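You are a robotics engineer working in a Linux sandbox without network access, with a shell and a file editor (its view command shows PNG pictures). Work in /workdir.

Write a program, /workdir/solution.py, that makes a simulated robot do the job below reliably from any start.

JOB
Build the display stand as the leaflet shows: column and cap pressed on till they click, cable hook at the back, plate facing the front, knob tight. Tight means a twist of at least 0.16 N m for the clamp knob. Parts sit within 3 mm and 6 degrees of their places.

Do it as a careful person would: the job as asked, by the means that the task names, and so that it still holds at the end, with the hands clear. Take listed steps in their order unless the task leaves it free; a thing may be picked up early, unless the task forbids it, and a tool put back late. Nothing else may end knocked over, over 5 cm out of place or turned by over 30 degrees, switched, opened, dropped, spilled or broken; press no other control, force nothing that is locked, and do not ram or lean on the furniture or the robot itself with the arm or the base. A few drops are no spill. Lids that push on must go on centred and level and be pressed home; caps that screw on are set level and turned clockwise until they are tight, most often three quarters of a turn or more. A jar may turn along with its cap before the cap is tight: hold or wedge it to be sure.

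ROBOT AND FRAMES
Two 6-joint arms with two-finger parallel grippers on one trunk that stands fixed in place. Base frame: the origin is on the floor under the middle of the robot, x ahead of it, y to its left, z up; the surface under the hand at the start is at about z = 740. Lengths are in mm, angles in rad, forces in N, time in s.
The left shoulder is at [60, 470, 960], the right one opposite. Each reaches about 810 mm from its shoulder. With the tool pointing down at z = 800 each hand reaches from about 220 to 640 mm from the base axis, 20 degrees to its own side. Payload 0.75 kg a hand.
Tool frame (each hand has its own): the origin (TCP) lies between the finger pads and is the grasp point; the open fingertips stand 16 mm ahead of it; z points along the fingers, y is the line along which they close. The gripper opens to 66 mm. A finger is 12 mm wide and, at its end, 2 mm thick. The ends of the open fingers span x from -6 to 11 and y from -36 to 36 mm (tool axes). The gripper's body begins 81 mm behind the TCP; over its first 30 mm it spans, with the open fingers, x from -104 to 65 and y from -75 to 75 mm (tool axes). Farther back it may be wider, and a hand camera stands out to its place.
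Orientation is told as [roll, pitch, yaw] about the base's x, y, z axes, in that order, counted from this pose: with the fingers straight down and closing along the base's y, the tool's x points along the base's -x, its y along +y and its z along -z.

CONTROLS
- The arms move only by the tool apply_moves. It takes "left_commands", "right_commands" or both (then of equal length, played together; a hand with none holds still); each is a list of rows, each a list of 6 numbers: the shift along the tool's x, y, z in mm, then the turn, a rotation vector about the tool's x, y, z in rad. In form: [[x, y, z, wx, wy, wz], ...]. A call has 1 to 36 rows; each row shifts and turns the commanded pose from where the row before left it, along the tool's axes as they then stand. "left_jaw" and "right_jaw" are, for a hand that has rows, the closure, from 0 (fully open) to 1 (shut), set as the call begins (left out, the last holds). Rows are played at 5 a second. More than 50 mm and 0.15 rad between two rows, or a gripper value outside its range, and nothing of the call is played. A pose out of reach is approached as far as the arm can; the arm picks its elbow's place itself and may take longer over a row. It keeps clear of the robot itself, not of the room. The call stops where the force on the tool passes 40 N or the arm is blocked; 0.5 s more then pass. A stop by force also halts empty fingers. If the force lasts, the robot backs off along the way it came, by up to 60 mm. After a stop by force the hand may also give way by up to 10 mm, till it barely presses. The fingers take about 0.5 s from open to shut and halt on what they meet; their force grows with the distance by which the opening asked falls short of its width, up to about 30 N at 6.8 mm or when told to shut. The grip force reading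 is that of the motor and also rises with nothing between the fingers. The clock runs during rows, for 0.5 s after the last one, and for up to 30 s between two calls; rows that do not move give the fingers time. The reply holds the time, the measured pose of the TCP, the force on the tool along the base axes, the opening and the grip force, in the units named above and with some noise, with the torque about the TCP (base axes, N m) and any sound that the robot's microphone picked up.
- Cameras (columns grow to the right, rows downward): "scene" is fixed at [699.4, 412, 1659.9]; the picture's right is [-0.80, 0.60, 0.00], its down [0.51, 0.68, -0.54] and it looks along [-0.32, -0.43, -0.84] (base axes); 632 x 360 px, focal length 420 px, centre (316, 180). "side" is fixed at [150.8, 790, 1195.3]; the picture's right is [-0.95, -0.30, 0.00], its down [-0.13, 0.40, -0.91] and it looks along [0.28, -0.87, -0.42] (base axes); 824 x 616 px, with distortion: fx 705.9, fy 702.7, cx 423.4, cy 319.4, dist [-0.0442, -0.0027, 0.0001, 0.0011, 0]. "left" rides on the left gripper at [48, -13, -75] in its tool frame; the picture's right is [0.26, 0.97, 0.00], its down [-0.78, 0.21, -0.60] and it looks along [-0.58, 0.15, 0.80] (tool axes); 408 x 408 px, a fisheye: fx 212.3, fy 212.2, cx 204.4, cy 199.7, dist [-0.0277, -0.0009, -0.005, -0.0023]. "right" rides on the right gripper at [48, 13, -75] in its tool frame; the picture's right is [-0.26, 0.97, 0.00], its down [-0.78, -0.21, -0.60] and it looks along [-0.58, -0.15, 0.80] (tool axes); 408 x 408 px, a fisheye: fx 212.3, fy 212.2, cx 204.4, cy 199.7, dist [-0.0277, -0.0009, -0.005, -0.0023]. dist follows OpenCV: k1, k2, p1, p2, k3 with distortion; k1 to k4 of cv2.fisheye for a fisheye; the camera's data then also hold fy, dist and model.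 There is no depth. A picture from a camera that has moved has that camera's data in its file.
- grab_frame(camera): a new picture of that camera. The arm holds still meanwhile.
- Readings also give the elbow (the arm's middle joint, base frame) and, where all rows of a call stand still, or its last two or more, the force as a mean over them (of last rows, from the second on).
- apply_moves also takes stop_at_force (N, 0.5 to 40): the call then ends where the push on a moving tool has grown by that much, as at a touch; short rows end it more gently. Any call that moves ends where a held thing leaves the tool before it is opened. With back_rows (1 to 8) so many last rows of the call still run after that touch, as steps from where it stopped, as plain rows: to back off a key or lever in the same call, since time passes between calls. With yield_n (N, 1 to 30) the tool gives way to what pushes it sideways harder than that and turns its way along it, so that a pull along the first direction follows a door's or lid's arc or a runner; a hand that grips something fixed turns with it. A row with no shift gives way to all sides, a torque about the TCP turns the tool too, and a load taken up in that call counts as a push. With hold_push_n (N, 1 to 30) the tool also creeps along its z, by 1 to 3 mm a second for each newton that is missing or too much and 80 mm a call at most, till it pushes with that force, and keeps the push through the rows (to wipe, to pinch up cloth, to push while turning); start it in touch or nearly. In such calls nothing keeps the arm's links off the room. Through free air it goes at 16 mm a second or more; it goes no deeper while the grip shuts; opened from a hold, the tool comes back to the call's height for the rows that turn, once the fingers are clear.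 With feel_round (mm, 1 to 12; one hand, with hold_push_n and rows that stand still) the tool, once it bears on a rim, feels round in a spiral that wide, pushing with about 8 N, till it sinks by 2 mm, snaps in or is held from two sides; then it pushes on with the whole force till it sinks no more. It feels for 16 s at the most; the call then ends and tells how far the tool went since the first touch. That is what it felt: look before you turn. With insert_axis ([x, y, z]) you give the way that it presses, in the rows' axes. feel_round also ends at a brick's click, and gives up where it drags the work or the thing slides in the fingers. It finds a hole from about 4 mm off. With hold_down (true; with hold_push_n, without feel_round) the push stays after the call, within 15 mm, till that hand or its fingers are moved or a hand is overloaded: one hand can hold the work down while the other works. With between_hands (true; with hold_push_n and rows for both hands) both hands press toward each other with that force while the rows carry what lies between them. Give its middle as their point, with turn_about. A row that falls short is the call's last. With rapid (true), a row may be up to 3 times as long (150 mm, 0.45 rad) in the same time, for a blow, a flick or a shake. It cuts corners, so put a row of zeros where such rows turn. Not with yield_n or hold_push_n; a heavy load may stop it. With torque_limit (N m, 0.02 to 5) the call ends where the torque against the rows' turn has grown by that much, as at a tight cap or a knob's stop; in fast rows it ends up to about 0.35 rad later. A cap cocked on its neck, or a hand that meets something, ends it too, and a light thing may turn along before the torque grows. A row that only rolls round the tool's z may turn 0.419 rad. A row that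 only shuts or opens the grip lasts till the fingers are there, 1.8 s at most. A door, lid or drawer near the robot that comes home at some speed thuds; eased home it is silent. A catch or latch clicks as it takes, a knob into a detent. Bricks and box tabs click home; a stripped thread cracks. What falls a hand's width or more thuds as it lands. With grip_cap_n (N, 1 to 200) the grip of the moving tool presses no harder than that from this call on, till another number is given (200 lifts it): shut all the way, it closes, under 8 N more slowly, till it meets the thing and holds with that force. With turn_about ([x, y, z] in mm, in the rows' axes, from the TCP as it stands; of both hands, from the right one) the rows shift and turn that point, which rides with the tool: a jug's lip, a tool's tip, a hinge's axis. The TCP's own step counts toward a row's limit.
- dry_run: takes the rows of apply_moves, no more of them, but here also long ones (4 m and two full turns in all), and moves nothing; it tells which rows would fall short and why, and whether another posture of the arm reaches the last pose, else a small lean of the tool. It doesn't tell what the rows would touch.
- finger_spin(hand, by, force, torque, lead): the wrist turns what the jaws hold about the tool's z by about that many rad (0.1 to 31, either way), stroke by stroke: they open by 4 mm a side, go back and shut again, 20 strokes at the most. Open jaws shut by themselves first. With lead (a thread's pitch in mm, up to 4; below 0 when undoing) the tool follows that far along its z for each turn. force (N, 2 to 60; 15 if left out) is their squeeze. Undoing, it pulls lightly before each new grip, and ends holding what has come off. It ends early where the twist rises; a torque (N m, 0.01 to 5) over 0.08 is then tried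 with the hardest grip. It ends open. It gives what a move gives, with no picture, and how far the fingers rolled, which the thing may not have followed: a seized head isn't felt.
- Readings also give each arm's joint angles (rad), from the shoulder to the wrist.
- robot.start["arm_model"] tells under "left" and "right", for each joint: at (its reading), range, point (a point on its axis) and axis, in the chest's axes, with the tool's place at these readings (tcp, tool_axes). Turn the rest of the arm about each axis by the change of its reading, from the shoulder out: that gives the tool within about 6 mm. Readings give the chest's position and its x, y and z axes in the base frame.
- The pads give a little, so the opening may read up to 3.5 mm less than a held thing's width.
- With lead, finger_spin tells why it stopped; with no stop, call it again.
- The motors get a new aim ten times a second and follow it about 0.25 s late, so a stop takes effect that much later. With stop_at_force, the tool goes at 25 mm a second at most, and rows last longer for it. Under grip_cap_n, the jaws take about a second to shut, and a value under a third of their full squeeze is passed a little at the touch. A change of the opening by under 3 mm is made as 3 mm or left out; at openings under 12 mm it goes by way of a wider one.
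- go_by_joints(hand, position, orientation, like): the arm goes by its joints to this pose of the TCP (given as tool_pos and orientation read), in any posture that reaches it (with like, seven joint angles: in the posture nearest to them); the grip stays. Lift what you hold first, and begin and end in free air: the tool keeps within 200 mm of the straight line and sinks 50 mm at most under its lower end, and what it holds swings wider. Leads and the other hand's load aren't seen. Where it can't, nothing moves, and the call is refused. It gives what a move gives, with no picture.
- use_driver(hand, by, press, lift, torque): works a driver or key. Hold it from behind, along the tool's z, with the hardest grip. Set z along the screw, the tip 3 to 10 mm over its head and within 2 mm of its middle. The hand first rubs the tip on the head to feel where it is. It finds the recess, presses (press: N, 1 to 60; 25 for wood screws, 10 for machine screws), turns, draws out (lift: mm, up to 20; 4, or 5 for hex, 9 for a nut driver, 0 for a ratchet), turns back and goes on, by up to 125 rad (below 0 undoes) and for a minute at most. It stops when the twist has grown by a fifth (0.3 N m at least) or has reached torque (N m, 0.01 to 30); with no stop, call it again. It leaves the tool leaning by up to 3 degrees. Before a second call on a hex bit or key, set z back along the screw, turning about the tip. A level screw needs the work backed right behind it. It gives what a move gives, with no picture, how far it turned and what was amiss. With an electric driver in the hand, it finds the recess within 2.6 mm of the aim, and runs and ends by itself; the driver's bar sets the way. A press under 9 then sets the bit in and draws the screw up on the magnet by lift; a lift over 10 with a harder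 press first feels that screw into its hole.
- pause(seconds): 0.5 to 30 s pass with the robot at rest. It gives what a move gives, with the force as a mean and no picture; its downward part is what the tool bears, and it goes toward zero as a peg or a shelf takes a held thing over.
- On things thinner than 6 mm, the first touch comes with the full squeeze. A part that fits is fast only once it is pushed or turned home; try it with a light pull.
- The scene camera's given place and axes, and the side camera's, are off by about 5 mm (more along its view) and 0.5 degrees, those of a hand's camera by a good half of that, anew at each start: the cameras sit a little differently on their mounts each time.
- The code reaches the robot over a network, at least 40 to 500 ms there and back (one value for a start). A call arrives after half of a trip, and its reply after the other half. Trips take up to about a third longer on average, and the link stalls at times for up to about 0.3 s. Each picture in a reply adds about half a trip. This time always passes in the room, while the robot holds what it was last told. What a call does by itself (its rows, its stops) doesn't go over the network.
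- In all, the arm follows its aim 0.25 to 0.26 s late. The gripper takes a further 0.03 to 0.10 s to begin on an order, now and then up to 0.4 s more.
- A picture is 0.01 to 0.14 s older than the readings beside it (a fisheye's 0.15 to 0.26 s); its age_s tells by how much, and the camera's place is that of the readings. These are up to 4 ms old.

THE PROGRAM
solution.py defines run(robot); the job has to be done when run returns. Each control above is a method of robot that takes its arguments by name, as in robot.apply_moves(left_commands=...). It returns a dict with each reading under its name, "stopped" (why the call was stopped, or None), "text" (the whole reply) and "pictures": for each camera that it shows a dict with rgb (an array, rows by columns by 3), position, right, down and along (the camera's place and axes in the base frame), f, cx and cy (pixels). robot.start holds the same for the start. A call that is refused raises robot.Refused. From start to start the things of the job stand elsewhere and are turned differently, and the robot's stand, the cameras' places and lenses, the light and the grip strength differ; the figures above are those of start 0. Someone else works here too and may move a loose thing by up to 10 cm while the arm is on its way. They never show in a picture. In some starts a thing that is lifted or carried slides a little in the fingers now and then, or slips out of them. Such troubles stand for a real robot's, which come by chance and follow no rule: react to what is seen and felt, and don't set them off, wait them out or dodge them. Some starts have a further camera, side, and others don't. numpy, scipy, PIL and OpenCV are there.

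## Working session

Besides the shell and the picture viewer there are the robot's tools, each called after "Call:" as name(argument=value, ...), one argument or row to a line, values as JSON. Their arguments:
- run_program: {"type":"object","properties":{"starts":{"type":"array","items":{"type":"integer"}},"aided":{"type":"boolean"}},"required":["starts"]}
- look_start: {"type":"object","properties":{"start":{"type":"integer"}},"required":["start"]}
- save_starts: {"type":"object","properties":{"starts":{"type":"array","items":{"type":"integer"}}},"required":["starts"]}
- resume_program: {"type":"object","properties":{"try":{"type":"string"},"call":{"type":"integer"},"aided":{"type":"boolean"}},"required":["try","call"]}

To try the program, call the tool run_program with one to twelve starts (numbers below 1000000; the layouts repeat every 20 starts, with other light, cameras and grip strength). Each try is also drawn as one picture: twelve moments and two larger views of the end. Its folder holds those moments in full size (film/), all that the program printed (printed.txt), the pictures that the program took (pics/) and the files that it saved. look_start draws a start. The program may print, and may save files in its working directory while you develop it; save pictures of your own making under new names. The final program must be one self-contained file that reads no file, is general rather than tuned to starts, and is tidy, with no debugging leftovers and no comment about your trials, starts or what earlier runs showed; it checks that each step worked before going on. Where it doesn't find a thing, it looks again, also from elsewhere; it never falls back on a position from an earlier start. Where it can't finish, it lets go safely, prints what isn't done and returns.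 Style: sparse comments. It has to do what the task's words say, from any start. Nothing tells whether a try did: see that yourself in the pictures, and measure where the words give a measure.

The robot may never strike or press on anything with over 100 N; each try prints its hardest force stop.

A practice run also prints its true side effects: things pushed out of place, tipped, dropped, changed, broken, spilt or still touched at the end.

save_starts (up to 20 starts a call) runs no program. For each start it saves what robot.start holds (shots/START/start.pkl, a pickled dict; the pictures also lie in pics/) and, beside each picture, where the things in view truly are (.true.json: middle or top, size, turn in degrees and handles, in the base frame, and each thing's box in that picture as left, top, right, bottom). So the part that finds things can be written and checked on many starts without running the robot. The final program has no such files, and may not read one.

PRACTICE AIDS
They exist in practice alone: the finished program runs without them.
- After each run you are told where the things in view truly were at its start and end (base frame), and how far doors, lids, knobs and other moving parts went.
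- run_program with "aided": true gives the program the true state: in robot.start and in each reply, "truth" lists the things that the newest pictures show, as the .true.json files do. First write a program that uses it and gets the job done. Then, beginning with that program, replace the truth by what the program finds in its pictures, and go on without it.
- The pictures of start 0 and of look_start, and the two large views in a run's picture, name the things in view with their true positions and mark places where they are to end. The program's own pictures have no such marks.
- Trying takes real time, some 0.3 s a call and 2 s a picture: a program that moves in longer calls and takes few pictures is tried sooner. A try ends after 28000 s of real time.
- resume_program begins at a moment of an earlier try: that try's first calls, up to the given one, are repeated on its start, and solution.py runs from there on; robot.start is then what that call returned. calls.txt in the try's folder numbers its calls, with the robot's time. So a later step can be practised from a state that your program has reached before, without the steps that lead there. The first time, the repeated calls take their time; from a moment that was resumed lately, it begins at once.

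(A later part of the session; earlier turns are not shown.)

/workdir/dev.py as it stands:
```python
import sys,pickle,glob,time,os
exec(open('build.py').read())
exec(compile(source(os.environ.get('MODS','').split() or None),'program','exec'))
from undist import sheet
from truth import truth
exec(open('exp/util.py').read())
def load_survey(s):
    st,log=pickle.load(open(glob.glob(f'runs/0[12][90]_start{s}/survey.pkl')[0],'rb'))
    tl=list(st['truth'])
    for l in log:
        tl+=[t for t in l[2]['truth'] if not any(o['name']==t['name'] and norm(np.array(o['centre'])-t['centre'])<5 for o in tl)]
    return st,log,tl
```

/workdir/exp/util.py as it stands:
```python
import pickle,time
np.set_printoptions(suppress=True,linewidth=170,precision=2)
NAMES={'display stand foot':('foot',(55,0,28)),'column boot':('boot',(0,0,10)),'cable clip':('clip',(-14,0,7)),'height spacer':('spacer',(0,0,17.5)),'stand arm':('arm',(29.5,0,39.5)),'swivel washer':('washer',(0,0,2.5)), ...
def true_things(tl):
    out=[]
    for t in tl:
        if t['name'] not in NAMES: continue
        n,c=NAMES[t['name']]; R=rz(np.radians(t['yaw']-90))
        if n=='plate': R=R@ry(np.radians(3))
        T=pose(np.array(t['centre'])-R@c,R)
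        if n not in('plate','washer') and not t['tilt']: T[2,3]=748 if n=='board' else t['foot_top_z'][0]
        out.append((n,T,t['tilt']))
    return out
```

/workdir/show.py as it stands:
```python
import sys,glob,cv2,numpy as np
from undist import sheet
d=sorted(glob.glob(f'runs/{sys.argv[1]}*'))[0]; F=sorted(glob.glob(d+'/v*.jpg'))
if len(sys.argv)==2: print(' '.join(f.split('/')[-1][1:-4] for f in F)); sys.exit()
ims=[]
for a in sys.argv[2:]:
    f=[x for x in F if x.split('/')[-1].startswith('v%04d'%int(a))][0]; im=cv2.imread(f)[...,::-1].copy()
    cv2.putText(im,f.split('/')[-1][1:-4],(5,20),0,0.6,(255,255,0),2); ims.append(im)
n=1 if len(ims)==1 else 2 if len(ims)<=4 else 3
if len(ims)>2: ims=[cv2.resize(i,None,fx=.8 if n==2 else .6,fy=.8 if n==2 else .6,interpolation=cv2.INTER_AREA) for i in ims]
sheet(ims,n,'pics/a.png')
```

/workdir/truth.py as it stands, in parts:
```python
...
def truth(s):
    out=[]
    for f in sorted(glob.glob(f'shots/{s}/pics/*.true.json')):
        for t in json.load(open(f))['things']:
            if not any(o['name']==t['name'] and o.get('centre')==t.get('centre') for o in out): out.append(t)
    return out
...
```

View /workdir/pics/a.png

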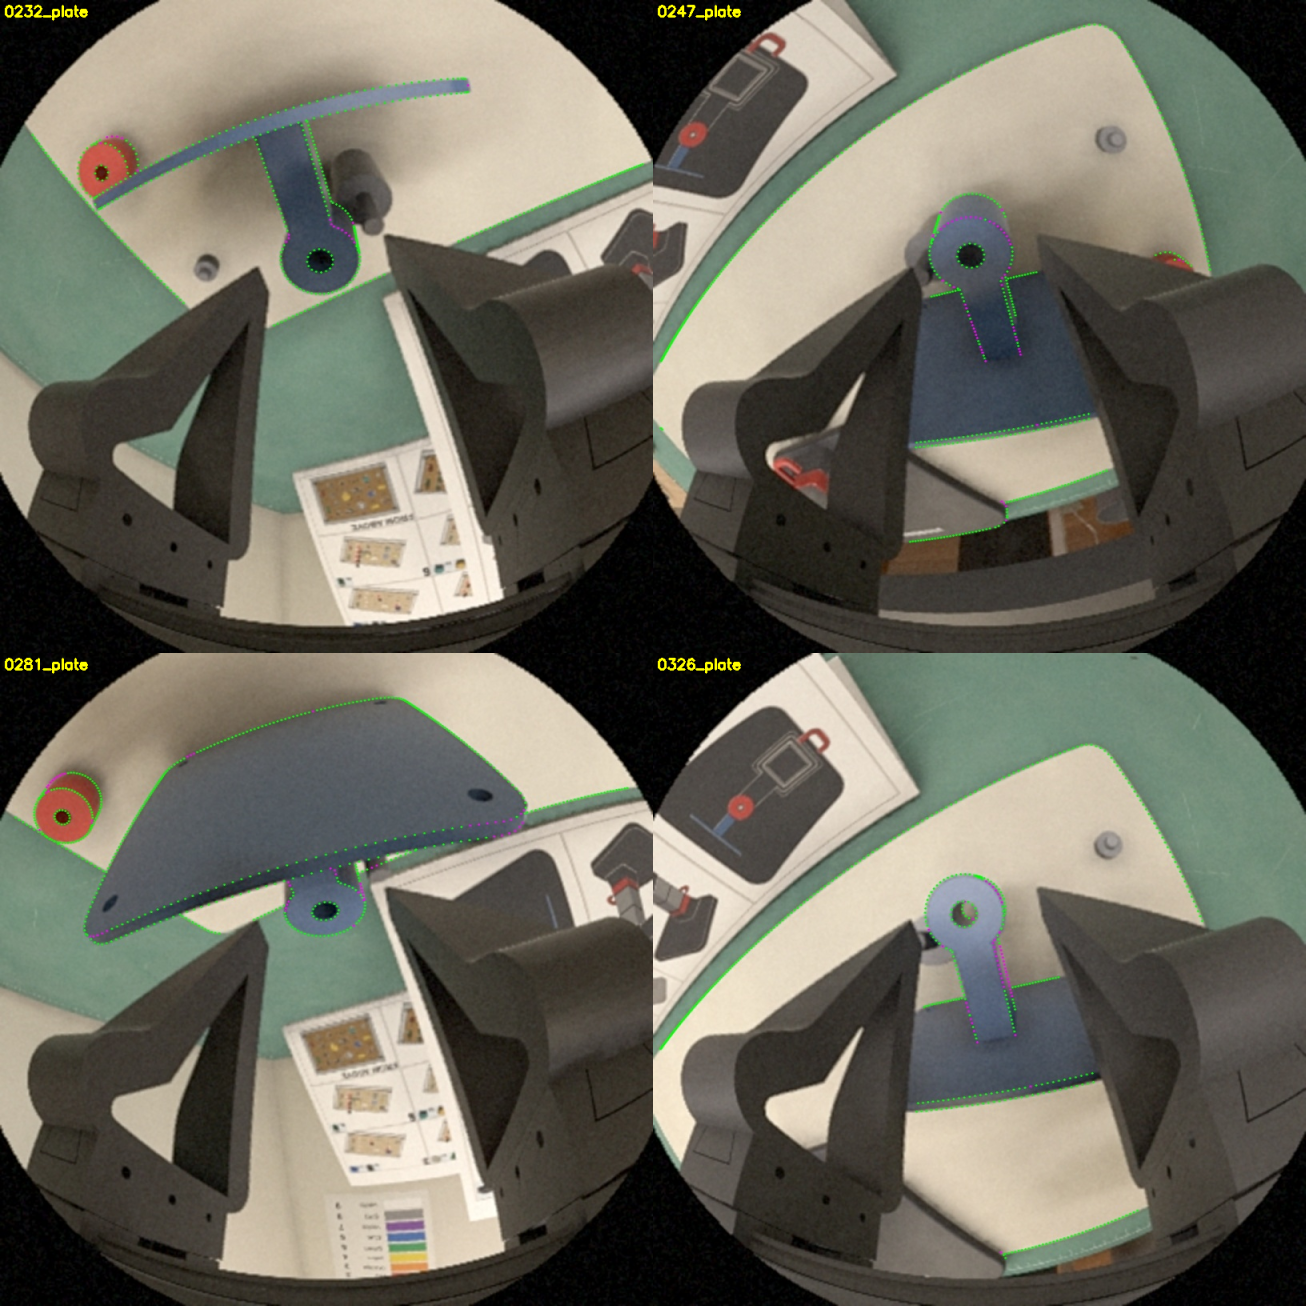

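```bash
cd /workdir; grep -n "plate" runs/029_start51/printed.txt | head -5 | cut -c1-200; ls runs/029_start51 | head -30; python3 show.py 029_start51
```

```text
28:[26]   find ['arm', 'plate', 'knob', 'clip', 'boot', 'cap'] 12 views; missing []
36:[26]     plate (534.5,-255.6,787.0 y165.5 t7.7) true[515.0, -246.0, 798.0] y-195 t8 mine[ 516. -251.  798.]
332:[228] == plate real 2020 sim 488
333:[228]   reach right plate at (534.3,-255.6,787.0 y165.4 t7.9) tilt 8 q [0.43 0.67 1.39 0.01 0.98 0.73] true[514.0, -246.0, 798.0] y-195 t8 mine[ 515. -251.  797.]
335:[230]     refit plate 0.77 moved [0.1 -0.0 -0.1 -0.1 -0.1 -0.1]
calls.txt
ck_0026_column.pkl
ck_0050_column.pkl
ck_0059_column.pkl
ck_0079_boot.pkl
ck_0079_column.pkl
ck_0087_boot.pkl
ck_0096_boot.pkl
ck_0098_clip.pkl
ck_0106_clip.pkl
ck_0121_clip.pkl
ck_0123_spacer.pkl
ck_0132_spacer.pkl
ck_0151_spacer.pkl
ck_0153_spacer.pkl
ck_0163_spacer.pkl
ck_0178_spacer.pkl
ck_0181_arm.pkl
ck_0189_arm.pkl
ck_0200_arm.pkl
ck_0202_washer.pkl
ck_0213_washer.pkl
ck_0226_washer.pkl
ck_0228_plate.pkl
ck_0243_plate.pkl
ck_0259_plate.pkl
ck_0277_plate.pkl
ck_0292_plate.pkl
ck_0307_plate.pkl
ck_0322_plate.pkl
0028_foot 0030_foot 0050_foot 0053_column 0055_column 0059_column 0061_column 0065_column 0070_column 0081_boot 0083_boot 0087_boot 0089_boot 0092_boot 0098_foot 0098_post_boot 0100_clip 0102_clip 0106_clip 0108_clip 0114_clip 0117_clip 0123_foot 0123_post_clip 0125_spacer 0127_spacer 0132_spacer 0134_spacer 0139_spacer 0145_spacer 0153_foot 0153_post_spacer 0155_spacer 0157_spacer 0163_spacer 0165_spacer 0169_spacer 0172_spacer 0181_foot 0181_post_spacer 0183_arm 0185_arm 0189_arm 0191_arm 0196_arm 0202_foot 0202_post_arm 0204_washer 0206_washer 0213_washer 0215_washer 0219_washer 0222_washer 0228_foot 0228_post_washer 0230_plate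 0232_plate 0245_plate 0247_plate 0261_plate 0263_plate 0279_plate 0281_plate 0294_plate 0296_plate 0309_plate 0311_plate 0324_plate 0326_plate 0336_plate 0338_plate 0342_plate 0348_foot 0348_post_plate 0351_cap 0353_cap 0358_cap 0360_cap 0366_cap 0378_knob 0380_knob 0386_knob 0388_knob 0394_knob 0399_foot 0399_post_knob 0401_foot 0403_foot 0458_foot 0458_post_knob 0460_foot 0460_post_plate 0462_foot 0464_foot 0472_foot 0474_foot 0483_foot 0483_post_knob 0485_foot 0487_foot 0500_foot 0500_post_knob 0502_foot 0502_post_plate
```

```bash
cd /workdir; ls shots | tr '\n' ' '; cat truth.py | head -40; for d in runs/02[589]_start*; do echo -n "$d "; grep -m1 -E "^\[[0-9]+\]     plate " $d/printed.txt | cut -c1-140; done; cat t26.py
```

```text
0 1 10 11 12 13 14 15 16 17 18 19 2 20 21 22 23 24 25 26 27 28 29 3 30 31 32 33 34 35 36 37 38 39 4 5 6 7 8 9 import json,glob,pickle
def truth(s):
    out=[]
    for f in sorted(glob.glob(f'shots/{s}/pics/*.true.json')):
        for t in json.load(open(f))['things']:
            if not any(o['name']==t['name'] and o.get('centre')==t.get('centre') for o in out): out.append(t)
    return out
if __name__=='__main__':
    T={s:truth(s) for s in range(20)}
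    names=sorted({t['name'] for s in T for t in T[s]})
    for n in names:
        print('==',n)
        L=[]
        for s in T:
            for t in T[s]:
                if t['name']==n:
                    if 'size' not in t: L.append(f'{s}:{t}'); continue
                    L.append(f"{s}:({t['centre'][0]:.0f},{t['centre'][1]:.0f},{t['centre'][2]:.0f} y{t['yaw']:.0f}"+(f" t{t['tilt']}" if t['tilt'] else '')+')')
        print(' '.join(L))
    for s in range(20):
        d=pickle.load(open(f'shots/{s}/start.pkl','rb'))
        print(s,[ (k,p['rgb'].shape[:2],round(p['f'])) for k,p in d['pictures'].items() if k!='right'])
runs/025_start13 [26]     plate (628.0,-229.4,785.9 y-178.3 t3.2) true[602.0, -232.0, 799.0] y-178 t3 mine[ 609. -230.  798.]
runs/025_start14 [26]     plate (630.3,-229.1,785.8 y-179.9 t3.0) true[612.0, -230.0, 799.0] y-180 t3 mine[ 612. -229.  798.]
runs/025_start16 [26]     plate (525.2,-232.9,785.6 y179.6 t2.9) true[512.0, -230.0, 799.0] y-180 t3 mine[ 507. -233.  798.]
runs/025_start19 [26]     plate (627.3,-290.7,785.8 y-178.5 t3.2) true[609.0, -286.0, 799.0] y-178 t3 mine[ 609. -291.  798.]
runs/025_start2 [26]     plate (525.8,-335.8,785.8 y179.7 t3.1) true[512.0, -330.0, 799.0] y-180 t3 mine[ 507. -336.  798.]
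runs/025_start3 [26]     plate (535.9,-227.1,786.4 y-179.5 t3.2) true[512.0, -230.0, 799.0] y-180 t3 mine[ 517. -227.  798.]
runs/025_start5 [26]     plate (524.4,-219.0,785.7 y179.2 t2.8) true[507.0, -219.0, 799.0] y-181 t3 mine[ 506. -219.  798.]
runs/025_start7 [26]     plate (584.6,-325.1,785.7 y-179.2 t3.5) true[562.0, -330.0, 799.0] y-180 t3 mine[ 566. -325.  798.]
runs/028_start21 [26]     plate (527.0,-231.0,785.1 y180.0 t3.1) true[512.0, -230.0, 799.0] y-180 t3 mine[ 508. -231.  797.]
runs/028_start22 [26]     plate (525.0,-334.1,785.8 y179.7 t3.2) true[512.0, -330.0, 799.0] y-180 t3 mine[ 506. -334.  798.]
runs/028_start26 [26]     plate (532.7,-230.3,786.1 y-179.5 t3.1) true[512.0, -230.0, 799.0] y-180 t3 mine[ 514. -230.  798.]
runs/028_start28 [26]     plate (532.8,-230.5,786.5 y-179.9 t3.1) true[512.0, -230.0, 799.0] y-180 t3 mine[ 514. -231.  798.]
runs/028_start29 [26]     plate (472.8,-280.0,786.1 y-179.8 t3.2) true[462.0, -280.0, 799.0] y-180 t3 mine[ 454. -280.  798.]
runs/028_start30 [26]     plate (582.3,-281.1,785.7 y180.0 t3.4) true[562.0, -280.0, 799.0] y-180 t3 mine[ 564. -281.  798.]
runs/028_start33 [26]     plate (628.1,-229.7,785.1 y-178.3 t3.0) true[602.0, -232.0, 799.0] y-178 t3 mine[ 609. -230.  797.]
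runs/028_start34 [26]     plate (631.4,-229.7,785.5 y-179.9 t3.1) true[612.0, -230.0, 799.0] y-180 t3 mine[ 613. -230.  798.]
runs/028_start35 [26]     plate (535.1,-227.3,786.2 y-179.5 t3.0) true[512.0, -230.0, 799.0] y-180 t3 mine[ 516. -227.  798.]
runs/028_start37 [26]     plate (531.8,-281.1,786.1 y179.9 t3.1) true[512.0, -280.0, 799.0] y-180 t3 mine[ 513. -281.  798.]
runs/028_start38 [26]     plate (532.0,-228.0,786.0 y-179.5 t3.1) true[512.0, -230.0, 799.0] y-180 t3 mine[ 513. -228.  798.]
runs/028_start39 [26]     plate (626.8,-289.1,785.3 y-178.2 t3.3) true[609.0, -286.0, 799.0] y-178 t3 mine[ 608. -290.  797.]
runs/029_start40 [26]     plate (526.1,-234.6,786.3 y179.5 t3.1) true[512.0, -230.0, 799.0] y-180 t3 mine[ 507. -234.  798.]
runs/029_start43 [26]     plate (535.5,-228.0,786.4 y-179.5 t3.2) true[512.0, -230.0, 799.0] y-180 t3 mine[ 517. -228.  798.]
runs/029_start44 [26]     plate (528.4,-229.9,786.3 y-179.9 t3.0) true[512.0, -230.0, 799.0] y-180 t3 mine[ 510. -230.  798.]
runs/029_start45 [26]     plate (524.7,-218.0,786.2 y179.2 t3.0) true[507.0, -219.0, 799.0] y-181 t3 mine[ 506. -218.  798.]
runs/029_start46 [26]     plate (532.4,-230.0,786.2 y-179.6 t3.1) true[512.0, -230.0, 799.0] y-180 t3 mine[ 514. -230.  798.]
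runs/029_start47 [26]     plate (584.7,-324.5,785.8 y-179.1 t3.6) true[562.0, -330.0, 799.0] y-180 t3 mine[ 566. -325.  798.]
runs/029_start49 [26]     plate (472.2,-280.0,786.6 y-179.8 t3.2) true[462.0, -280.0, 799.0] y-180 t3 mine[ 453. -280.  799.]
runs/029_start51 [26]     plate (534.5,-255.6,787.0 y165.5 t7.7) true[515.0, -246.0, 798.0] y-195 t8 mine[ 516. -251.  798.]
runs/029_start52 [26]     plate (527.4,-237.0,786.6 y179.2 t3.0) true[512.0, -230.0, 799.0] y-180 t3 mine[ 509. -237.  799.]
runs/029_start53 [26]     plate (627.9,-228.7,785.9 y-178.2 t3.1) true[602.0, -232.0, 799.0] y-178 t3 mine[ 609. -229.  798.]
runs/029_start56 [26]     plate (524.7,-231.4,786.4 y179.8 t2.9) true[512.0, -230.0, 799.0] y-180 t3 mine[ 506. -231.  798.]
runs/029_start58 [26]     plate (532.3,-227.0,786.4 y-179.6 t3.1) true[512.0, -230.0, 799.0] y-180 t3 mine[ 514. -227.  798.]
import os; os.environ['OPENBLAS_NUM_THREADS']='1'
exec(open('dev.py').read()); cv2.setNumThreads(1)
def survey(s):
    st,log,tl=load_survey(s)
    class Rb: start=st; Refused=KeyError
    job=Job(Rb); A={a.name:a for a in job.arms}; V=[]
    for i in (3,2,4,5,6,0,8,7,9,10,11,1):
        h,m,g=log[i]
        for a in A.values(): a.note(m)
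        Rb.grab_frame=lambda camera:dict(g,text='')
        if job.scene.anchor(job.shoot(A[h],bool(V))): V.append(job.views[-1])
    return job,V,true_things(tl)
if __name__=='__main__':
  for s in map(int,sys.argv[1:]):
    t0=time.time(); job,V,TT=survey(s); sc=job.scene
    m=[sc.find(k,V,usual_rests) for k in SEARCH_ORDER]
    B=[U for n,U,t in TT if n=='board'][0]; out=[]
    for t in sc.things[1:]:
        T=B@inv(sc.board.T)@t.T
        e=min((norm(apply(T,t.shape.centre)-apply(U,t.shape.centre)),tl) for n,U,tl in TT+[(t.kind,pose(),0)] if n==t.kind)
        if e[0]>3 or t.kind=='cap': out.append(f'{t.kind}:{e[0]:.1f}/t{e[1]}')
    print(s,len(V),m,' '.join(out),f'{time.time()-t0:.0f}s',flush=True)
  import resource; print('peak MB',resource.getrusage(resource.RUSAGE_SELF).ru_maxrss/1024)
```

```bash
cd /workdir; python3 - <<'E'
from truth import truth
for s in range(40):
    T=truth(s)
    print(s,[ (t['name'][:6],[round(x) for x in t['centre']],round(t['yaw']),t['tilt']) for t in T if any(k in t['name'] for k in ('plate','washer','peg','holder','pin'))])
print(sorted({t['name'] for t in truth(11)}))
E
```

```text
0 [('swivel', [535, -325, 758], -90, 0), ('mounti', [512, -230, 799], -90, 3)]
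1 [('swivel', [535, -325, 758], -90, 0), ('mounti', [512, -230, 799], -90, 3)]
2 [('swivel', [535, -425, 758], -90, 0), ('mounti', [512, -330, 799], -90, 3)]
3 [('swivel', [535, -325, 758], -90, 0), ('mounti', [512, -230, 799], -90, 3)]
4 [('swivel', [535, -325, 758], -90, 0), ('mounti', [512, -230, 799], -90, 3)]
5 [('swivel', [528, -315, 758], -91, 0), ('mounti', [507, -219, 799], -91, 3)]
6 [('swivel', [535, -325, 758], -90, 0), ('mounti', [512, -230, 799], -90, 3)]
7 [('swivel', [585, -425, 758], -90, 0), ('mounti', [562, -330, 799], -90, 3)]
8 [('swivel', [535, -325, 758], -90, 0), ('mounti', [512, -230, 799], -90, 3)]
9 [('swivel', [485, -375, 758], -90, 0), ('mounti', [462, -280, 799], -90, 3)]
10 [('swivel', [585, -375, 758], -90, 0), ('mounti', [562, -280, 799], -90, 3)]
11 [('swivel', [535, -325, 758], -90, 0), ('mounti', [515, -246, 798], -105, 8)]
12 [('swivel', [535, -325, 758], -90, 0), ('mounti', [512, -230, 799], -90, 3)]
13 [('swivel', [627, -327, 758], -88, 0), ('mounti', [602, -232, 799], -88, 3)]
14 [('swivel', [635, -325, 758], -90, 0), ('mounti', [612, -230, 799], -90, 3)]
15 [('swivel', [535, -325, 758], -90, 0), ('mounti', [512, -230, 799], -90, 3)]
16 [('swivel', [535, -325, 758], -90, 0), ('mounti', [512, -230, 799], -90, 3)]
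17 [('swivel', [535, -375, 758], -90, 0), ('mounti', [512, -280, 799], -90, 3)]
18 [('swivel', [535, -325, 758], -90, 0), ('mounti', [512, -230, 799], -90, 3)]
19 [('swivel', [635, -380, 758], -88, 0), ('mounti', [609, -286, 799], -88, 3)]
20 [('swivel', [535, -325, 758], -90, 0), ('mounti', [512, -230, 799], -90, 3)]
21 [('swivel', [535, -325, 758], -90, 0), ('mounti', [512, -230, 799], -90, 3)]
22 [('swivel', [535, -425, 758], -90, 0), ('mounti', [512, -330, 799], -90, 3)]
23 [('swivel', [535, -325, 758], -90, 0), ('mounti', [512, -230, 799], -90, 3)]
24 [('swivel', [535, -325, 758], -90, 0), ('mounti', [512, -230, 799], -90, 3)]
25 [('swivel', [528, -314, 758], -91, 0), ('mounti', [507, -219, 799], -91, 3)]
26 [('swivel', [535, -325, 758], -90, 0), ('mounti', [512, -230, 799], -90, 3)]
27 [('swivel', [585, -425, 758], -90, 0), ('mounti', [562, -330, 799], -90, 3)]
28 [('swivel', [535, -325, 758], -90, 0), ('mounti', [512, -230, 799], -90, 3)]
29 [('swivel', [485, -375, 758], -90, 0), ('mounti', [462, -280, 799], -90, 3)]
30 [('swivel', [585, -375, 758], -90, 0), ('mounti', [562, -280, 799], -90, 3)]
31 [('swivel', [535, -325, 758], -90, 0), ('mounti', [515, -246, 798], -105, 8)]
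32 [('swivel', [535, -325, 758], -90, 0), ('mounti', [512, -230, 799], -90, 3)]
33 [('swivel', [627, -327, 758], -88, 0), ('mounti', [602, -232, 799], -88, 3)]
34 [('swivel', [635, -325, 758], -90, 0), ('mounti', [612, -230, 799], -90, 3)]
35 [('swivel', [535, -325, 758], -90, 0), ('mounti', [512, -230, 799], -90, 3)]
36 [('mounti', [512, -230, 799], -90, 3)]
37 [('swivel', [535, -375, 758], -90, 0), ('mounti', [512, -280, 799], -90, 3)]
38 [('swivel', [535, -325, 758], -90, 0), ('mounti', [512, -230, 799], -90, 3)]
39 [('swivel', [635, -380, 758], -88, 0), ('mounti', [609, -286, 799], -88, 3)]
['cable clip', 'clamp knob', 'column boot', 'column cap', 'cream parts board', 'display stand foot', 'display stand leaflet', 'height spacer', 'mounting plate', 'orange cloth', 'stand arm', 'stand column', 'swivel washer']
```

```bash
cd /workdir; python3 - <<'E'
from truth import truth
import numpy as np
for s in range(20):
    T={t['name']:t for t in truth(s)}
    b=T['cream parts board']; a=np.radians(b['yaw']+90); R=np.array([[np.cos(a),-np.sin(a)],[np.sin(a),np.cos(a)]])
    f=lambda n:((np.array(T[n]['centre'][:2])-b['centre'][:2])@R).round(0)
    print(s,b['centre'],b['yaw'],f('swivel washer'),f('mounting plate'))
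E
grep -m1 "  board" runs/029_start51/printed.txt; grep -E "^\[26\]     (washer|plate|board)" runs/029_start4[0347]/printed.txt | cut -c1-150; grep -n "NAMES" exp/util.py | cut -c1-600
```

```text
0 [445.0, -40.0, 774.0] -90.0 [  90. -285.] [  67. -190.]
1 [445.0, -40.0, 774.0] -90.0 [  90. -285.] [  67. -190.]
2 [445.0, -140.0, 774.0] -90.0 [  90. -285.] [  67. -190.]
3 [445.0, -40.0, 774.0] -90.0 [  90. -285.] [  67. -190.]
4 [445.0, -40.0, 774.0] -90.0 [  90. -285.] [  67. -190.]
5 [443.0, -28.0, 774.0] -91.0 [  90. -285.] [  67. -190.]
6 [445.0, -40.0, 774.0] -90.0 [  90. -285.] [  67. -190.]
7 [495.0, -140.0, 774.0] -90.0 [  90. -285.] [  67. -190.]
8 [445.0, -40.0, 774.0] -90.0 [  90. -285.] [  67. -190.]
9 [395.0, -90.0, 774.0] -90.0 [  90. -285.] [  67. -190.]
10 [495.0, -90.0, 774.0] -90.0 [  90. -285.] [  67. -190.]
11 [445.0, -40.0, 774.0] -90.0 [  90. -285.] [  70. -206.]
12 [445.0, -40.0, 774.0] -90.0 [  90. -285.] [  67. -190.]
13 [529.0, -44.0, 774.0] -88.0 [  88. -286.] [  66. -190.]
14 [545.0, -40.0, 774.0] -90.0 [  90. -285.] [  67. -190.]
15 [445.0, -40.0, 774.0] -90.0 [  90. -285.] [  67. -190.]
16 [445.0, -40.0, 774.0] -90.0 [  90. -285.] [  67. -190.]
17 [445.0, -90.0, 774.0] -90.0 [  90. -285.] [  67. -190.]
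18 [445.0, -40.0, 774.0] -90.0 [  90. -285.] [  67. -190.]
19 [535.0, -99.0, 774.0] -88.0 [  90. -284.] [  67. -189.]
[26]     board (446.5,-44.6,748.1 y-180.0 t0.0) true[445.0, -40.0, 774.0] y-180 t0 mine[446. -45. 774.]
runs/029_start40/printed.txt:[26]     board (442.1,-43.5,748.1 y179.5 t0.0) true[445.0, -40.0, 774.0] y-180 t0 mine[442. -44. 774.]
runs/029_start40/printed.txt:[26]     plate (526.1,-234.6,786.3 y179.5 t3.1) true[512.0, -230.0, 799.0] y-180 t3 mine[ 507. -234.  798.]
runs/029_start40/printed.txt:[26]     washer (529.8,-330.2,754.2 y-167.5 t4.0) true[535.0, -325.0, 758.0] y-180 t0 mine[ 530. -330.  757.]
runs/029_start43/printed.txt:[26]     board (448.4,-38.5,748.1 y-179.5 t0.0) true[445.0, -40.0, 774.0] y-180 t0 mine[448. -38. 774.]
runs/029_start43/printed.txt:[26]     plate (535.5,-228.0,786.4 y-179.5 t3.2) true[512.0, -230.0, 799.0] y-180 t3 mine[ 517. -228.  798.]
runs/029_start43/printed.txt:[26]     washer (541.0,-323.9,754.0 y-165.2 t2.0) true[535.0, -325.0, 758.0] y-180 t0 mine[ 541. -324.  756.]
runs/029_start44/printed.txt:[26]     board (442.3,-39.9,748.1 y-179.9 t0.0) true[445.0, -40.0, 774.0] y-180 t0 mine[442. -40. 774.]
runs/029_start44/printed.txt:[26]     plate (528.4,-229.9,786.3 y-179.9 t3.0) true[512.0, -230.0, 799.0] y-180 t3 mine[ 510. -230.  798.]
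runs/029_start44/printed.txt:[26]     washer (533.0,-325.5,754.7 y-167.9 t0.8) true[535.0, -325.0, 758.0] y-180 t0 mine[ 533. -325.  757.]
runs/029_start47/printed.txt:[26]     board (496.0,-135.1,748.3 y-179.2 t0.0) true[495.0, -140.0, 774.0] y-180 t0 mine[ 496. -135.  774.]
runs/029_start47/printed.txt:[26]     plate (584.7,-324.5,785.8 y-179.1 t3.6) true[562.0, -330.0, 799.0] y-180 t3 mine[ 566. -325.  798.]
runs/029_start47/printed.txt:[26]     washer (590.8,-419.9,752.7 y179.1 t6.6) true[585.0, -425.0, 758.0] y-180 t0 mine[ 591. -420.  755.]
3:NAMES={'display stand foot':('foot',(55,0,28)),'column boot':('boot',(0,0,10)),'cable clip':('clip',(-14,0,7)),'height spacer':('spacer',(0,0,17.5)),'stand arm':('arm',(29.5,0,39.5)),'swivel washer':('washer',(0,0,2.5)),'mounting plate':('plate',(18,0,13)),'stand column':('column',(0,0,100)),'clamp knob':('knob',(0,0,8.5)),'column cap':('cap',(0,0,9)),'cream parts board':('board',(0,0,26))}
7:        if t['name'] not in NAMES: continue
8:        n,c=NAMES[t['name']]; R=rz(np.radians(t['yaw']-90))
```

```bash
cd /workdir; sed -n 122,320p runs/029_start44/printed.txt | grep -v " learn " | grep -v "refit foot\|anchor" | cut -c1-150
```

```text
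[89]     refit boot 0.61 moved [-0.1 0.1 -0.3 0.2 -1.2 -0.1]
[89]   picked width 53.8 off [-1.7 -0.0 0.8 0.2 0.8 -0.0]
[89] == boot real 811 sim 196
[89]   install boot left low 84 entry 200 tilt 38
[91]     refit boot 0.59 moved [-22.7 -0.1 -1.9 0.0 -14.7 -0.0]
[91]      on seat [-19.4 -0.5 211.1 0.1 -15.8 0.6]
Trouble: the boot has shifted in the fingers.
[92]     withdraw left
[93] == boot real 861 sim 211
[93]   install boot left low 6 entry 200 tilt 53
[95]     refit boot 0.66 moved [-0.0 -0.0 2.4 -0.1 1.1 -0.0]
[95]      on seat [3.8 -1.0 213.9 -0.2 0.6 0.4]
[96]     settle 0.5 in 1 calls [-0.5 -0.5 -0.0 -0.1 0.1 0.2]
[99]     refit boot 0.73 moved [-3.1 -0.1 0.3 -0.2 0.0 -0.0]
[99]      on seat [-5.1 -2.3 214.3 -0.6 0.6 0.1]
[100]     settle 0.7 in 1 calls [-0.7 -0.2 -1.0 0.1 -0.2 -0.1]
[101]     refit boot 0.56 moved [1.3 0.1 2.0 -0.2 3.5 -0.3]
[101]      on seat [2.0 0.3 210.7 -0.1 3.5 -0.4]
[102]     settle 0.4 in 1 calls [0.4 -0.2 0.1 0.2 -0.0 0.2]
[105]     refit boot 0.60 moved [-0.6 -0.2 2.5 -0.1 -0.8 -0.2]
[105]      on seat [-2.7 -1.3 215.3 -0.3 -0.5 -0.0]
[107]     settle 0.9 in 2 calls [0.6 -0.6 -0.1 0.2 0.1 -0.1]
[110]     refit boot 0.56 moved [0.9 0.1 0.7 -0.1 2.0 -0.1]
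[110]      on seat [-1.2 -0.8 214.7 -0.3 2.7 0.0]
[113]     settle 0.3 in 3 calls [-0.0 0.4 -0.3 0.4 0.1 0.0]
[116]     refit boot 0.61 moved [1.1 0.2 -1.1 0.5 -2.7 -0.1]
[116]      on seat [-1.7 -2.3 212.3 -0.1 -2.4 -0.3]
[118]     settle 1.1 in 2 calls [0.4 0.7 -0.5 -0.5 -0.4 0.1]
[119]     feel
[120]    >> the left tool went since the first touch: [0.9, 4.2, -2.0]
[121]     refit boot 0.62 moved [0.4 0.1 0.5 -0.0 0.2 0.0]
[121]      on seat [5.4 -0.4 195.3 -0.5 1.2 -0.3]
[123]     refit boot 0.64 moved [0.2 0.1 0.1 0.1 0.0 -0.1]
[123]      on seat [12.8 -5.2 202.6 -0.2 0.1 0.2]
[126]     settle 3.5 in 3 calls [2.9 2.2 -0.2 -0.6 0.4 -0.1]
[127]     refit boot 0.62 moved [0.3 0.1 -0.2 -0.0 -0.1 -0.1]
[127]      on seat [3.4 -2.6 205.2 -0.4 -0.5 0.2]
[130]     settle 2.3 in 3 calls [2.9 0.7 0.1 -0.1 0.1 0.1]
[131]     feel
[132]    >> the left tool went since the first touch: [-3.9, 0.3, -7.0]
[132]    >> stopped in row 2 (left hand): it sank and bears again, or is held from two sides; the commanded pose is now the measured one
[133]     refit boot 0.60 moved [0.2 0.1 0.0 0.0 0.0 -0.0]
[133]      on seat [1.8 -0.7 195.0 -0.7 1.0 4.4]
[134]    >> stopped in row 13 (left hand): the force on the tool passed its limit at 40 N (the readings are from after the stop); the commanded pose i
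Trouble: the left hand met something.
[136]     grip 66 -> 65.7
[136]     withdraw left
[137] == boot real 1321 sim 309
[140]     seen on post boot 1.00 (0.0,0.0,135.2 y0.0 t0.3) true[353.0, -70.0, 946.0] y-104 t76 mine[346. -92. 907.]
[140]   push_home boot
[140]   reach right boot at (345.6,-91.6,897.3 y75.4 t0.2) tilt 0 q [ 0.94  0.47  1.39 -0.03  1.28 -0.36] true[353.0, -70.0, 946.0] y-104 t76 mine[346
[145]     settle 1.1 in 0 calls [0.1 1.1 0.5 0.1 0.2 0.5]
[146]     settle 1.1 in 0 calls [-1.1 0.2 0.2 0.1 0.0 0.0]
[147]     grip 0 -> 48.5
[149]     exert 6 d [ 2.6  5.6 23.4] F [-4.2, -4.1, 24.5]
[150]     exert 12 d [ 2.9  5.3 22. ] F [-5.7, -7.3, 30.9]
[152]     grip 62 -> 62.4
[152]     withdraw right
[153] == boot real 1460 sim 347
[156]     seen on post boot 0.00 (0.0,0.0,0.0 y0.0 t0.0) true[355.0, -68.0, 945.0] y-104 t84 mine[345. -92. 772.]
[159]     seen on post boot 0.00 (0.0,0.0,0.0 y0.0 t0.0) true[355.0, -68.0, 945.0] y-104 t84 mine[346. -92. 772.]
[162]     seen on post boot 0.00 (0.0,0.0,0.0 y0.0 t0.0) true[355.0, -68.0, 945.0] y-104 t84 mine[345. -92. 772.]
Trouble: the boot is not on its post.
[162] == boot real 1546 sim 377
[162]   seek boot
[187]   find ['boot'] 12 views; missing ['boot']
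[187]   find ['boot'] 12 views; missing ['boot']
[206]   find ['boot'] 21 views; missing ['boot']
[206]   find ['boot'] 21 views; missing ['boot']
[206] == boot real 1834 sim 475
[206]   seek boot
[206] == boot real 1834 sim 475
[208]     seen on post boot 0.00 (0.0,0.0,0.0 y0.0 t0.0) true[355.0, -68.0, 945.0] y-104 t84 mine[345. -92. 772.]
[211]     seen on post boot 1.00 (-0.0,-0.0,154.7 y0.0 t0.3) true[355.0, -68.0, 945.0] y-104 t84 mine[345. -93. 927.]
[211]   push_home boot
[211]   reach right boot at (345.3,-92.5,916.8 y75.8 t0.4) tilt 0 q [ 0.92  0.44  1.36 -0.01  1.33  1.19] true[355.0, -68.0, 945.0] y-104 t84 mine[345
[215]    >> heard: thud
[216]     settle 1.3 in 0 calls [1.0 -0.5 -1.0 -0.0 0.0 0.3]
[217]     settle 0.8 in 0 calls [0.1 0.4 1.3 0.1 0.1 0.3]
[218]     grip 0 -> 35.6
Trouble: the fingers did not shut on the boot.
[220]     grip 50 -> 49.5
[220]     withdraw right
[221] == boot real 1976 sim 528
[223]     seen on post boot 0.00 (-0.0,-0.0,154.7 y-0.0 t0.3) true[482.0, 64.0, 773.0] y61 t103 mine[345. -93. 927.]
[225]     seen on post boot 0.00 (-0.0,-0.0,154.7 y-0.0 t0.3) true[482.0, 64.0, 773.0] y61 t103 mine[345. -92. 927.]
[227]     seen on post boot 0.00 (-0.0,-0.0,154.7 y-0.0 t0.3) true[482.0, 64.0, 773.0] y61 t103 mine[345. -92. 927.]
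Trouble: the boot is not on its post.
[227] == boot real 2036 sim 548
[227]   seek boot
```

```bash
cd /workdir; sed -n 286,440p runs/029_start58/printed.txt | grep -v " learn " | grep -v "anchor" | cut -c1-150 | head -110
```

```text
[209]     refit clip 0.57 moved [-2.4 0.2 -0.5 -0.0 -0.2 -0.4]
[209]   picked width 45.8 off [0.2 -0.1 2.1 0.3 0.1 0.4]
[209] == clip real 1856 sim 481
[209]   install clip right low 53 entry 180 tilt 45
[212]     refit clip 0.79 moved [-27.0 -0.5 -2.7 0.0 -13.6 -0.0]
[212]     refit foot 0.89 moved [-0.1 -0.2 -0.0 0.0 0.0 0.1]
[212]      on seat [-27.6 -0.6 191.3 0.5 -13.6 0.1]
Trouble: the clip has shifted in the fingers.
[213]     withdraw right
[214] == clip real 1915 sim 498
[214]   install clip right low 0 entry 180 tilt 59
[216]     refit clip 0.85 moved [-0.2 0.0 0.0 0.0 -0.0 0.0]
[216]     refit foot 0.78 moved [-0.3 -0.2 -0.1 0.0 -0.0 0.1]
[216]      on seat [-0.3 2.5 193.9 0.4 -0.1 -0.0]
[218]     settle 0.8 in 2 calls [-0.3 -0.7 -0.4 0.1 0.2 0.1]
[221]     refit clip 0.84 moved [-0.0 0.0 0.0 0.0 0.0 -0.0]
[221]     refit foot 0.77 moved [-0.1 -0.1 -0.0 0.0 -0.0 -0.0]
[221]      on seat [-3.9 -1.5 194.5 -0.3 1.1 -0.8]
[223]     settle 1.1 in 2 calls [1.4 0.2 -0.2 0.1 0.2 0.1]
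[226]     refit clip 0.75 moved [0.7 0.0 0.1 -0.1 0.1 0.0]
[226]     refit foot 0.71 moved [0.2 0.2 -0.0 0.0 -0.0 -0.2]
[226]      on seat [-0.2 1.1 195.1 -0.0 0.8 -0.1]
[228]     settle 1.2 in 2 calls [-1.1 -0.3 0.7 -0.1 0.0 0.2]
[229]     feel
[230]    >> the right tool went since the first touch: [1.6, -2.0, -0.3]
[232]     refit clip 0.73 moved [-0.2 0.1 0.3 0.0 0.1 -0.0]
[232]     refit foot 0.65 moved [-4.5 1.1 0.4 -0.0 0.1 1.0]
[232]      on seat [1.4 2.3 187.5 -0.1 0.5 1.8]
[235]     settle 1.4 in 3 calls [-0.0 -0.4 1.4 0.2 0.4 0.5]
[236]     feel
[237]    >> the right tool went since the first touch: [4.3, 1.5, -0.7]
[239]     refit clip 0.70 moved [1.1 -0.0 0.2 -0.0 0.2 0.0]
[239]     refit foot 0.63 moved [0.2 -0.5 -0.1 -0.0 -0.0 0.9]
[239]      on seat [-0.0 -12.4 187.6 -0.5 1.1 -1.3]
[242]     settle 2.7 in 3 calls [2.1 2.1 0.7 -0.4 0.4 -0.2]
[243]     refit clip 0.71 moved [0.8 0.1 0.0 0.0 -0.0 -0.1]
[243]     refit foot 0.73 moved [-0.3 0.3 -0.3 0.0 -0.1 0.1]
[243]      on seat [1.3 -2.3 186.5 -0.0 -0.3 0.3]
[246]     settle 2.1 in 3 calls [1.1 1.4 -0.8 -0.3 0.1 -0.1]
[247]     feel
[248]    >> the right tool went since the first touch: [-0.3, -3.9, -0.3]
[250]     refit clip 0.64 moved [0.4 0.0 0.3 0.0 0.2 -0.0]
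[250]     refit foot 0.61 moved [-3.4 0.3 0.0 0.0 0.0 2.0]
[250]      on seat [-7.5 25.9 201.1 -0.7 1.6 -2.4]
[253]     settle 8.0 in 3 calls [-3.2 -5.6 4.2 0.7 0.1 0.6]
[254]     refit clip 0.69 moved [1.1 0.0 -0.0 0.0 0.1 -0.0]
[254]     refit foot 0.75 moved [-0.5 0.3 0.2 -0.0 0.0 -0.1]
[254]      on seat [-4.7 6.3 188.0 -0.1 0.1 -1.0]
[257]     settle 4.6 in 3 calls [-0.3 -4.0 0.1 1.0 0.1 -0.1]
[258]     refit clip 0.71 moved [1.3 0.0 0.0 0.0 -0.0 -0.0]
[258]     refit foot 0.75 moved [-0.3 0.2 0.0 0.0 -0.0 -0.1]
[258]      on seat [0.1 4.7 188.4 0.7 -0.1 -0.8]
[260]     settle 1.1 in 2 calls [-0.2 -0.9 -0.8 0.0 0.1 0.1]
[261]     feel
[262]    >> the right tool went since the first touch: [0.7, -3.1, -0.9]
Trouble: the clip does not go onto its place.
[264] == clip real 2484 sim 634
[264]   install clip right low 0 entry 180 tilt 58
[266]     refit clip 0.61 moved [-0.6 0.0 0.5 0.0 0.1 -0.0]
[266]     refit foot 0.66 moved [-0.6 0.2 -0.2 0.0 -0.0 0.1]
[266]      on seat [1.1 1.4 193.5 -0.1 -0.2 0.1]
[269]     settle 2.8 in 3 calls [-0.8 -2.4 1.4 0.0 0.4 -0.0]
[270]     refit clip 0.72 moved [-0.8 -0.0 0.1 0.0 -0.1 0.0]
[270]     refit foot 0.60 moved [-0.2 0.2 -0.0 0.0 -0.0 0.0]
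[270]      on seat [-3.2 2.5 188.4 0.1 -0.3 -0.2]
[272]     settle 1.2 in 2 calls [-1.5 -0.1 0.6 -0.1 0.5 -0.1]
[275]     refit clip 0.71 moved [-0.6 0.0 0.0 0.1 0.0 0.0]
[275]     refit foot 0.71 moved [-0.4 -0.1 -0.0 -0.0 -0.0 0.3]
[275]      on seat [0.7 0.3 194.7 -0.2 0.8 -0.3]
[276]     settle 0.9 in 1 calls [-0.1 -0.0 0.9 0.3 0.1 0.1]
[279]     refit clip 0.75 moved [-0.5 -0.0 -0.0 -0.0 0.0 0.0]
[279]     refit foot 0.73 moved [-0.1 -0.2 -0.0 0.0 0.0 0.3]
[279]      on seat [-3.1 0.0 194.7 -0.0 0.8 -0.6]
[280]     settle 0.6 in 1 calls [-0.9 0.4 -0.5 0.1 -0.1 0.1]
[281]     feel
[282]    >> the right tool went since the first touch: [-1.8, -3.2, -0.7]
[284]     refit clip 0.64 moved [1.1 -0.1 0.2 -0.1 0.3 0.1]
[284]     refit foot 0.58 moved [-0.6 0.4 -0.0 -0.0 -0.0 -0.1]
[284]      on seat [7.7 -5.5 196.1 -0.5 2.1 3.8]
[287]     settle 1.4 in 3 calls [0.3 -0.5 -1.3 0.1 0.2 -0.2]
[288]     refit clip 0.72 moved [0.8 -0.0 0.0 -0.0 -0.0 0.1]
[288]     refit foot 0.61 moved [-0.1 -0.0 0.0 0.0 0.0 0.4]
[288]      on seat [1.4 0.9 188.6 0.2 -0.1 -0.4]
[289]     settle 0.7 in 1 calls [-1.0 -0.2 -0.6 0.5 0.3 0.2]
[290]     feel
[291]    >> the right tool went since the first touch: [-3.4, -5.3, -0.4]
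[293]     refit clip 0.62 moved [0.9 0.0 0.2 0.0 0.2 -0.0]
[293]     refit foot 0.33 moved [-3.0 1.2 -0.0 0.0 -0.0 -0.6]
[293]      on seat [0.3 3.6 196.6 -0.7 2.3 5.0]
Trouble: the foot is not where it was.
[294]   find_again foot
```

```bash
cd /workdir; sed -n 122,215p runs/029_start52/printed.txt | grep -v " learn " | grep -v "anchor\|refit foot" | cut -c1-150 | head -90
```

```text
[91]   find ['column'] 12 views; missing []
[91] == column real 844 sim 233
[91]   reach left column at (489.3,234.8,764.7 y80.5 t89.6) tilt 37 q [ 0.76  0.43  2.32 -2.02  0.43 -0.46] true[386.0, 248.0, 766.0] y-184 t90 mine[3
[93]     refit column 0.60 moved [0.7 -0.3 -0.2 -0.4 -0.2 -2.2]
[95]     refit column 0.64 moved [0.4 0.1 -0.0 -0.0 -0.1 -1.1]
[96]     settle 0.7 in 1 calls [0.1 -0.3 0.8 -0.1 0.2 0.1]
[97]     settle 0.7 in 0 calls [0.4 -0.5 0.2 -0.0 0.1 -0.0]
[98]     grip 0 -> 35.4
[100]     refit column 0.82 moved [0.7 0.0 0.3 0.1 -0.2 -0.4]
[100]      on seat [268.5 -195.5 47.7 -76.5 -64.0 -76.1]
[100]   picked width 35.4 off [-0.1 0.1 -0.7 0.4 0.2 0.2]
[100] == column real 924 sim 263
[100]   install column left low 0 entry 42 tilt 53
[102]     refit column 0.66 moved [-0.1 0.0 0.0 0.0 -0.0 0.0]
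[102]      on seat [1.9 -2.8 50.8 -0.6 -0.6 0.2]
[105]     settle 1.2 in 3 calls [0.7 0.0 1.8 -0.1 0.1 -0.2]
[106]     feel
[107]    >> the left tool went since the first touch: [-0.3, 0.5, -34.1]
[107]    >> stopped in row 2 (left hand): it sank and bears again, or is held from two sides; the commanded pose is now the measured one
[108]     refit column 0.70 moved [0.7 -0.5 -3.8 -0.3 -0.3 0.4]
[108]      on seat [0.1 0.0 1.7 -0.0 -0.1 0.5]
[110]     exert 10 d [0.8 0.3 2.1] F [-0.5, 2.4, 5.8]
[111]     exert 15 d [1.  0.2 2. ] F [-1.7, 3.3, 12.9]
[112]     exert 19 d [1.2 0.1 1.9] F [-1.8, -0.7, 18.5]
[113]     exert 22 d [ 1.3 -0.2  1.9] F [-1.9, 7.7, 22.2]
[114]     exert 25 d [ 1.2 -0.3  2.1] F [-1.8, 1.5, 26.6]
[115]    >> heard: snap
[115]     exert 28 d [ 1.  -0.2  1. ] F [-3.3, 4.8, 31.8]
[118]     grip 49 -> 49.5
[118]     withdraw left
[119] == column real 1109 sim 304
The column is on.
[119] == boot real 1109 sim 304
[119]   reach left boot at (531.0,142.4,748.0 y174.1 t0.0) tilt 37 q [ 0.72  0.77  1.56 -0.98  0.49  1.47] true[529.0, 149.0, 758.0] y-5 t0 mine[531. 
[122]     refit boot 0.71 moved [-0.0 -0.1 0.0 0.0 0.1 0.0]
[124]     refit boot 0.57 moved [-0.4 0.0 -0.0 0.0 -0.0 -0.2]
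[124]     settle 0.9 in 0 calls [0.4 0.9 0.3 -0.0 -0.1 -0.1]
[127]     settle 0.7 in 2 calls [-0.8 0.3 0.0 0.3 -0.1 0.1]
[128]     grip 0 -> 53.4
[130]     refit boot 0.74 moved [12.8 0.2 -11.9 0.2 -39.6 0.1]
[130]   picked width 53.4 off [14.3 -0.1 7.8 -0.0 39.8 -0.3]
[130] == boot real 1169 sim 325
[130]   put (423.6,-53.5,789.3 y90.0 t104.2)
[132]     refit boot 0.46 moved [0.8 -0.0 0.0 -0.1 -0.1 0.1]
[133]     settle 1.1 in 0 calls [-1.2 0.5 0.7 -0.2 -0.2 0.1]
[136]     grip 66 -> 66.0
[136]     withdraw left
[137] == boot real 1244 sim 349
[137]   reach left boot at (425.3,-54.8,794.0 y92.0 t104.6) tilt 52 q [0.74 0.88 1.36 1.34 0.66 1.28] true[424.0, -22.0, 833.0] y-270 t64 mine[425. -4
[139]     refit boot 0.36 moved [8.4 3.1 -12.6 4.5 -9.2 -7.6]
Trouble: the boot has shifted.
[139] == boot real 1255 sim 352
[139]   reach left boot at (428.4,-65.0,805.2 y110.3 t114.0) tilt 62 q [ 0.78  0.86  1.49  1.92  0.59 -2.4 ] true[427.0, -43.0, 772.0] y-269 t0 mine[4
[141]     refit boot 0.38 moved [-11.1 4.3 -1.4 4.3 -5.2 1.4]
[143]     refit boot 0.00 moved [0.0 0.0 0.0 0.0 0.0 0.0]
Trouble: the boot is not where it was.
[145]     grip 66 -> 66.0
[145]     withdraw left
[146]   find_again boot
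[148]     refit boot 0.37 moved [0.6 -3.7 2.3 -2.0 -0.6 -0.1]
[148] == boot real 1329 sim 380
[148]   reach right boot at (430.4,-68.5,795.4 y105.3 t120.1) tilt 15 q [ 0.8   0.75  1.34  0.19  0.82 -1.09] true[427.0, -43.0, 772.0] y-269 t0 mine[
[151]     refit boot 0.00 moved [0.0 0.0 0.0 0.0 0.0 0.0]
Trouble: the boot is not where it was.
[151]   find_again boot
[153]     refit boot 0.00 moved [0.0 0.0 0.0 0.0 0.0 0.0]
```

```bash
cd /workdir; sed -n 215,330p runs/029_start52/printed.txt | grep -v " learn " | grep -v "refit foot" | cut -c1-150 | awk '!/anchor/ || NR%6==0' | head -30; ls runs/029_start52/ck*| tail -12
```

```text
[166]     anchor True
[178]     anchor True
[178]   find ['boot'] 12 views; missing ['boot']
[178]   find ['boot'] 12 views; missing ['boot']
[186]     anchor True
[198]     anchor True
[200]   find ['boot'] 23 views; missing ['boot']
[200]   find ['boot'] 23 views; missing ['boot']
[200] == boot real 1717 sim 513
[200]   seek boot
[203]     anchor True
[215]     anchor True
[225]   find ['boot'] 12 views; missing ['boot']
[225]   find ['boot'] 12 views; missing ['boot']
[236]     anchor True
[242]   find ['boot'] 20 views; missing ['boot']
[242]   find ['boot'] 20 views; missing ['boot']
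[242] == boot real 2016 sim 622
[242]   seek boot
[242] == boot real 2016 sim 622
[244]     seen on post boot 0.00 (0.0,0.0,0.0 y0.0 t0.0) true[427.0, -43.0, 772.0] y-269 t0 mine[314. -48. 772.]
[246]     seen on post boot 0.00 (0.0,0.0,0.0 y0.0 t0.0) true[427.0, -43.0, 772.0] y-269 t0 mine[315. -49. 772.]
[248]     seen on post boot 0.00 (0.0,0.0,0.0 y0.0 t0.0) true[427.0, -43.0, 772.0] y-269 t0 mine[315. -48. 772.]
Trouble: the boot is not on its post.
[248] == boot real 2111 sim 660
[248]   seek boot
runs/029_start52/ck_0137_boot.pkl
runs/029_start52/ck_0139_boot.pkl
runs/029_start52/ck_0148_boot.pkl
runs/029_start52/ck_0200_boot.pkl
runs/029_start52/ck_0242_boot.pkl
runs/029_start52/ck_0248_boot.pkl
runs/029_start52/ck_0294_boot.pkl
runs/029_start52/ck_0302_boot.pkl
runs/029_start52/ck_0351_boot.pkl
runs/029_start52/ck_0359_boot.pkl
runs/029_start52/ck_0409_boot.pkl
runs/029_start52/ck_0415_boot.pkl
```

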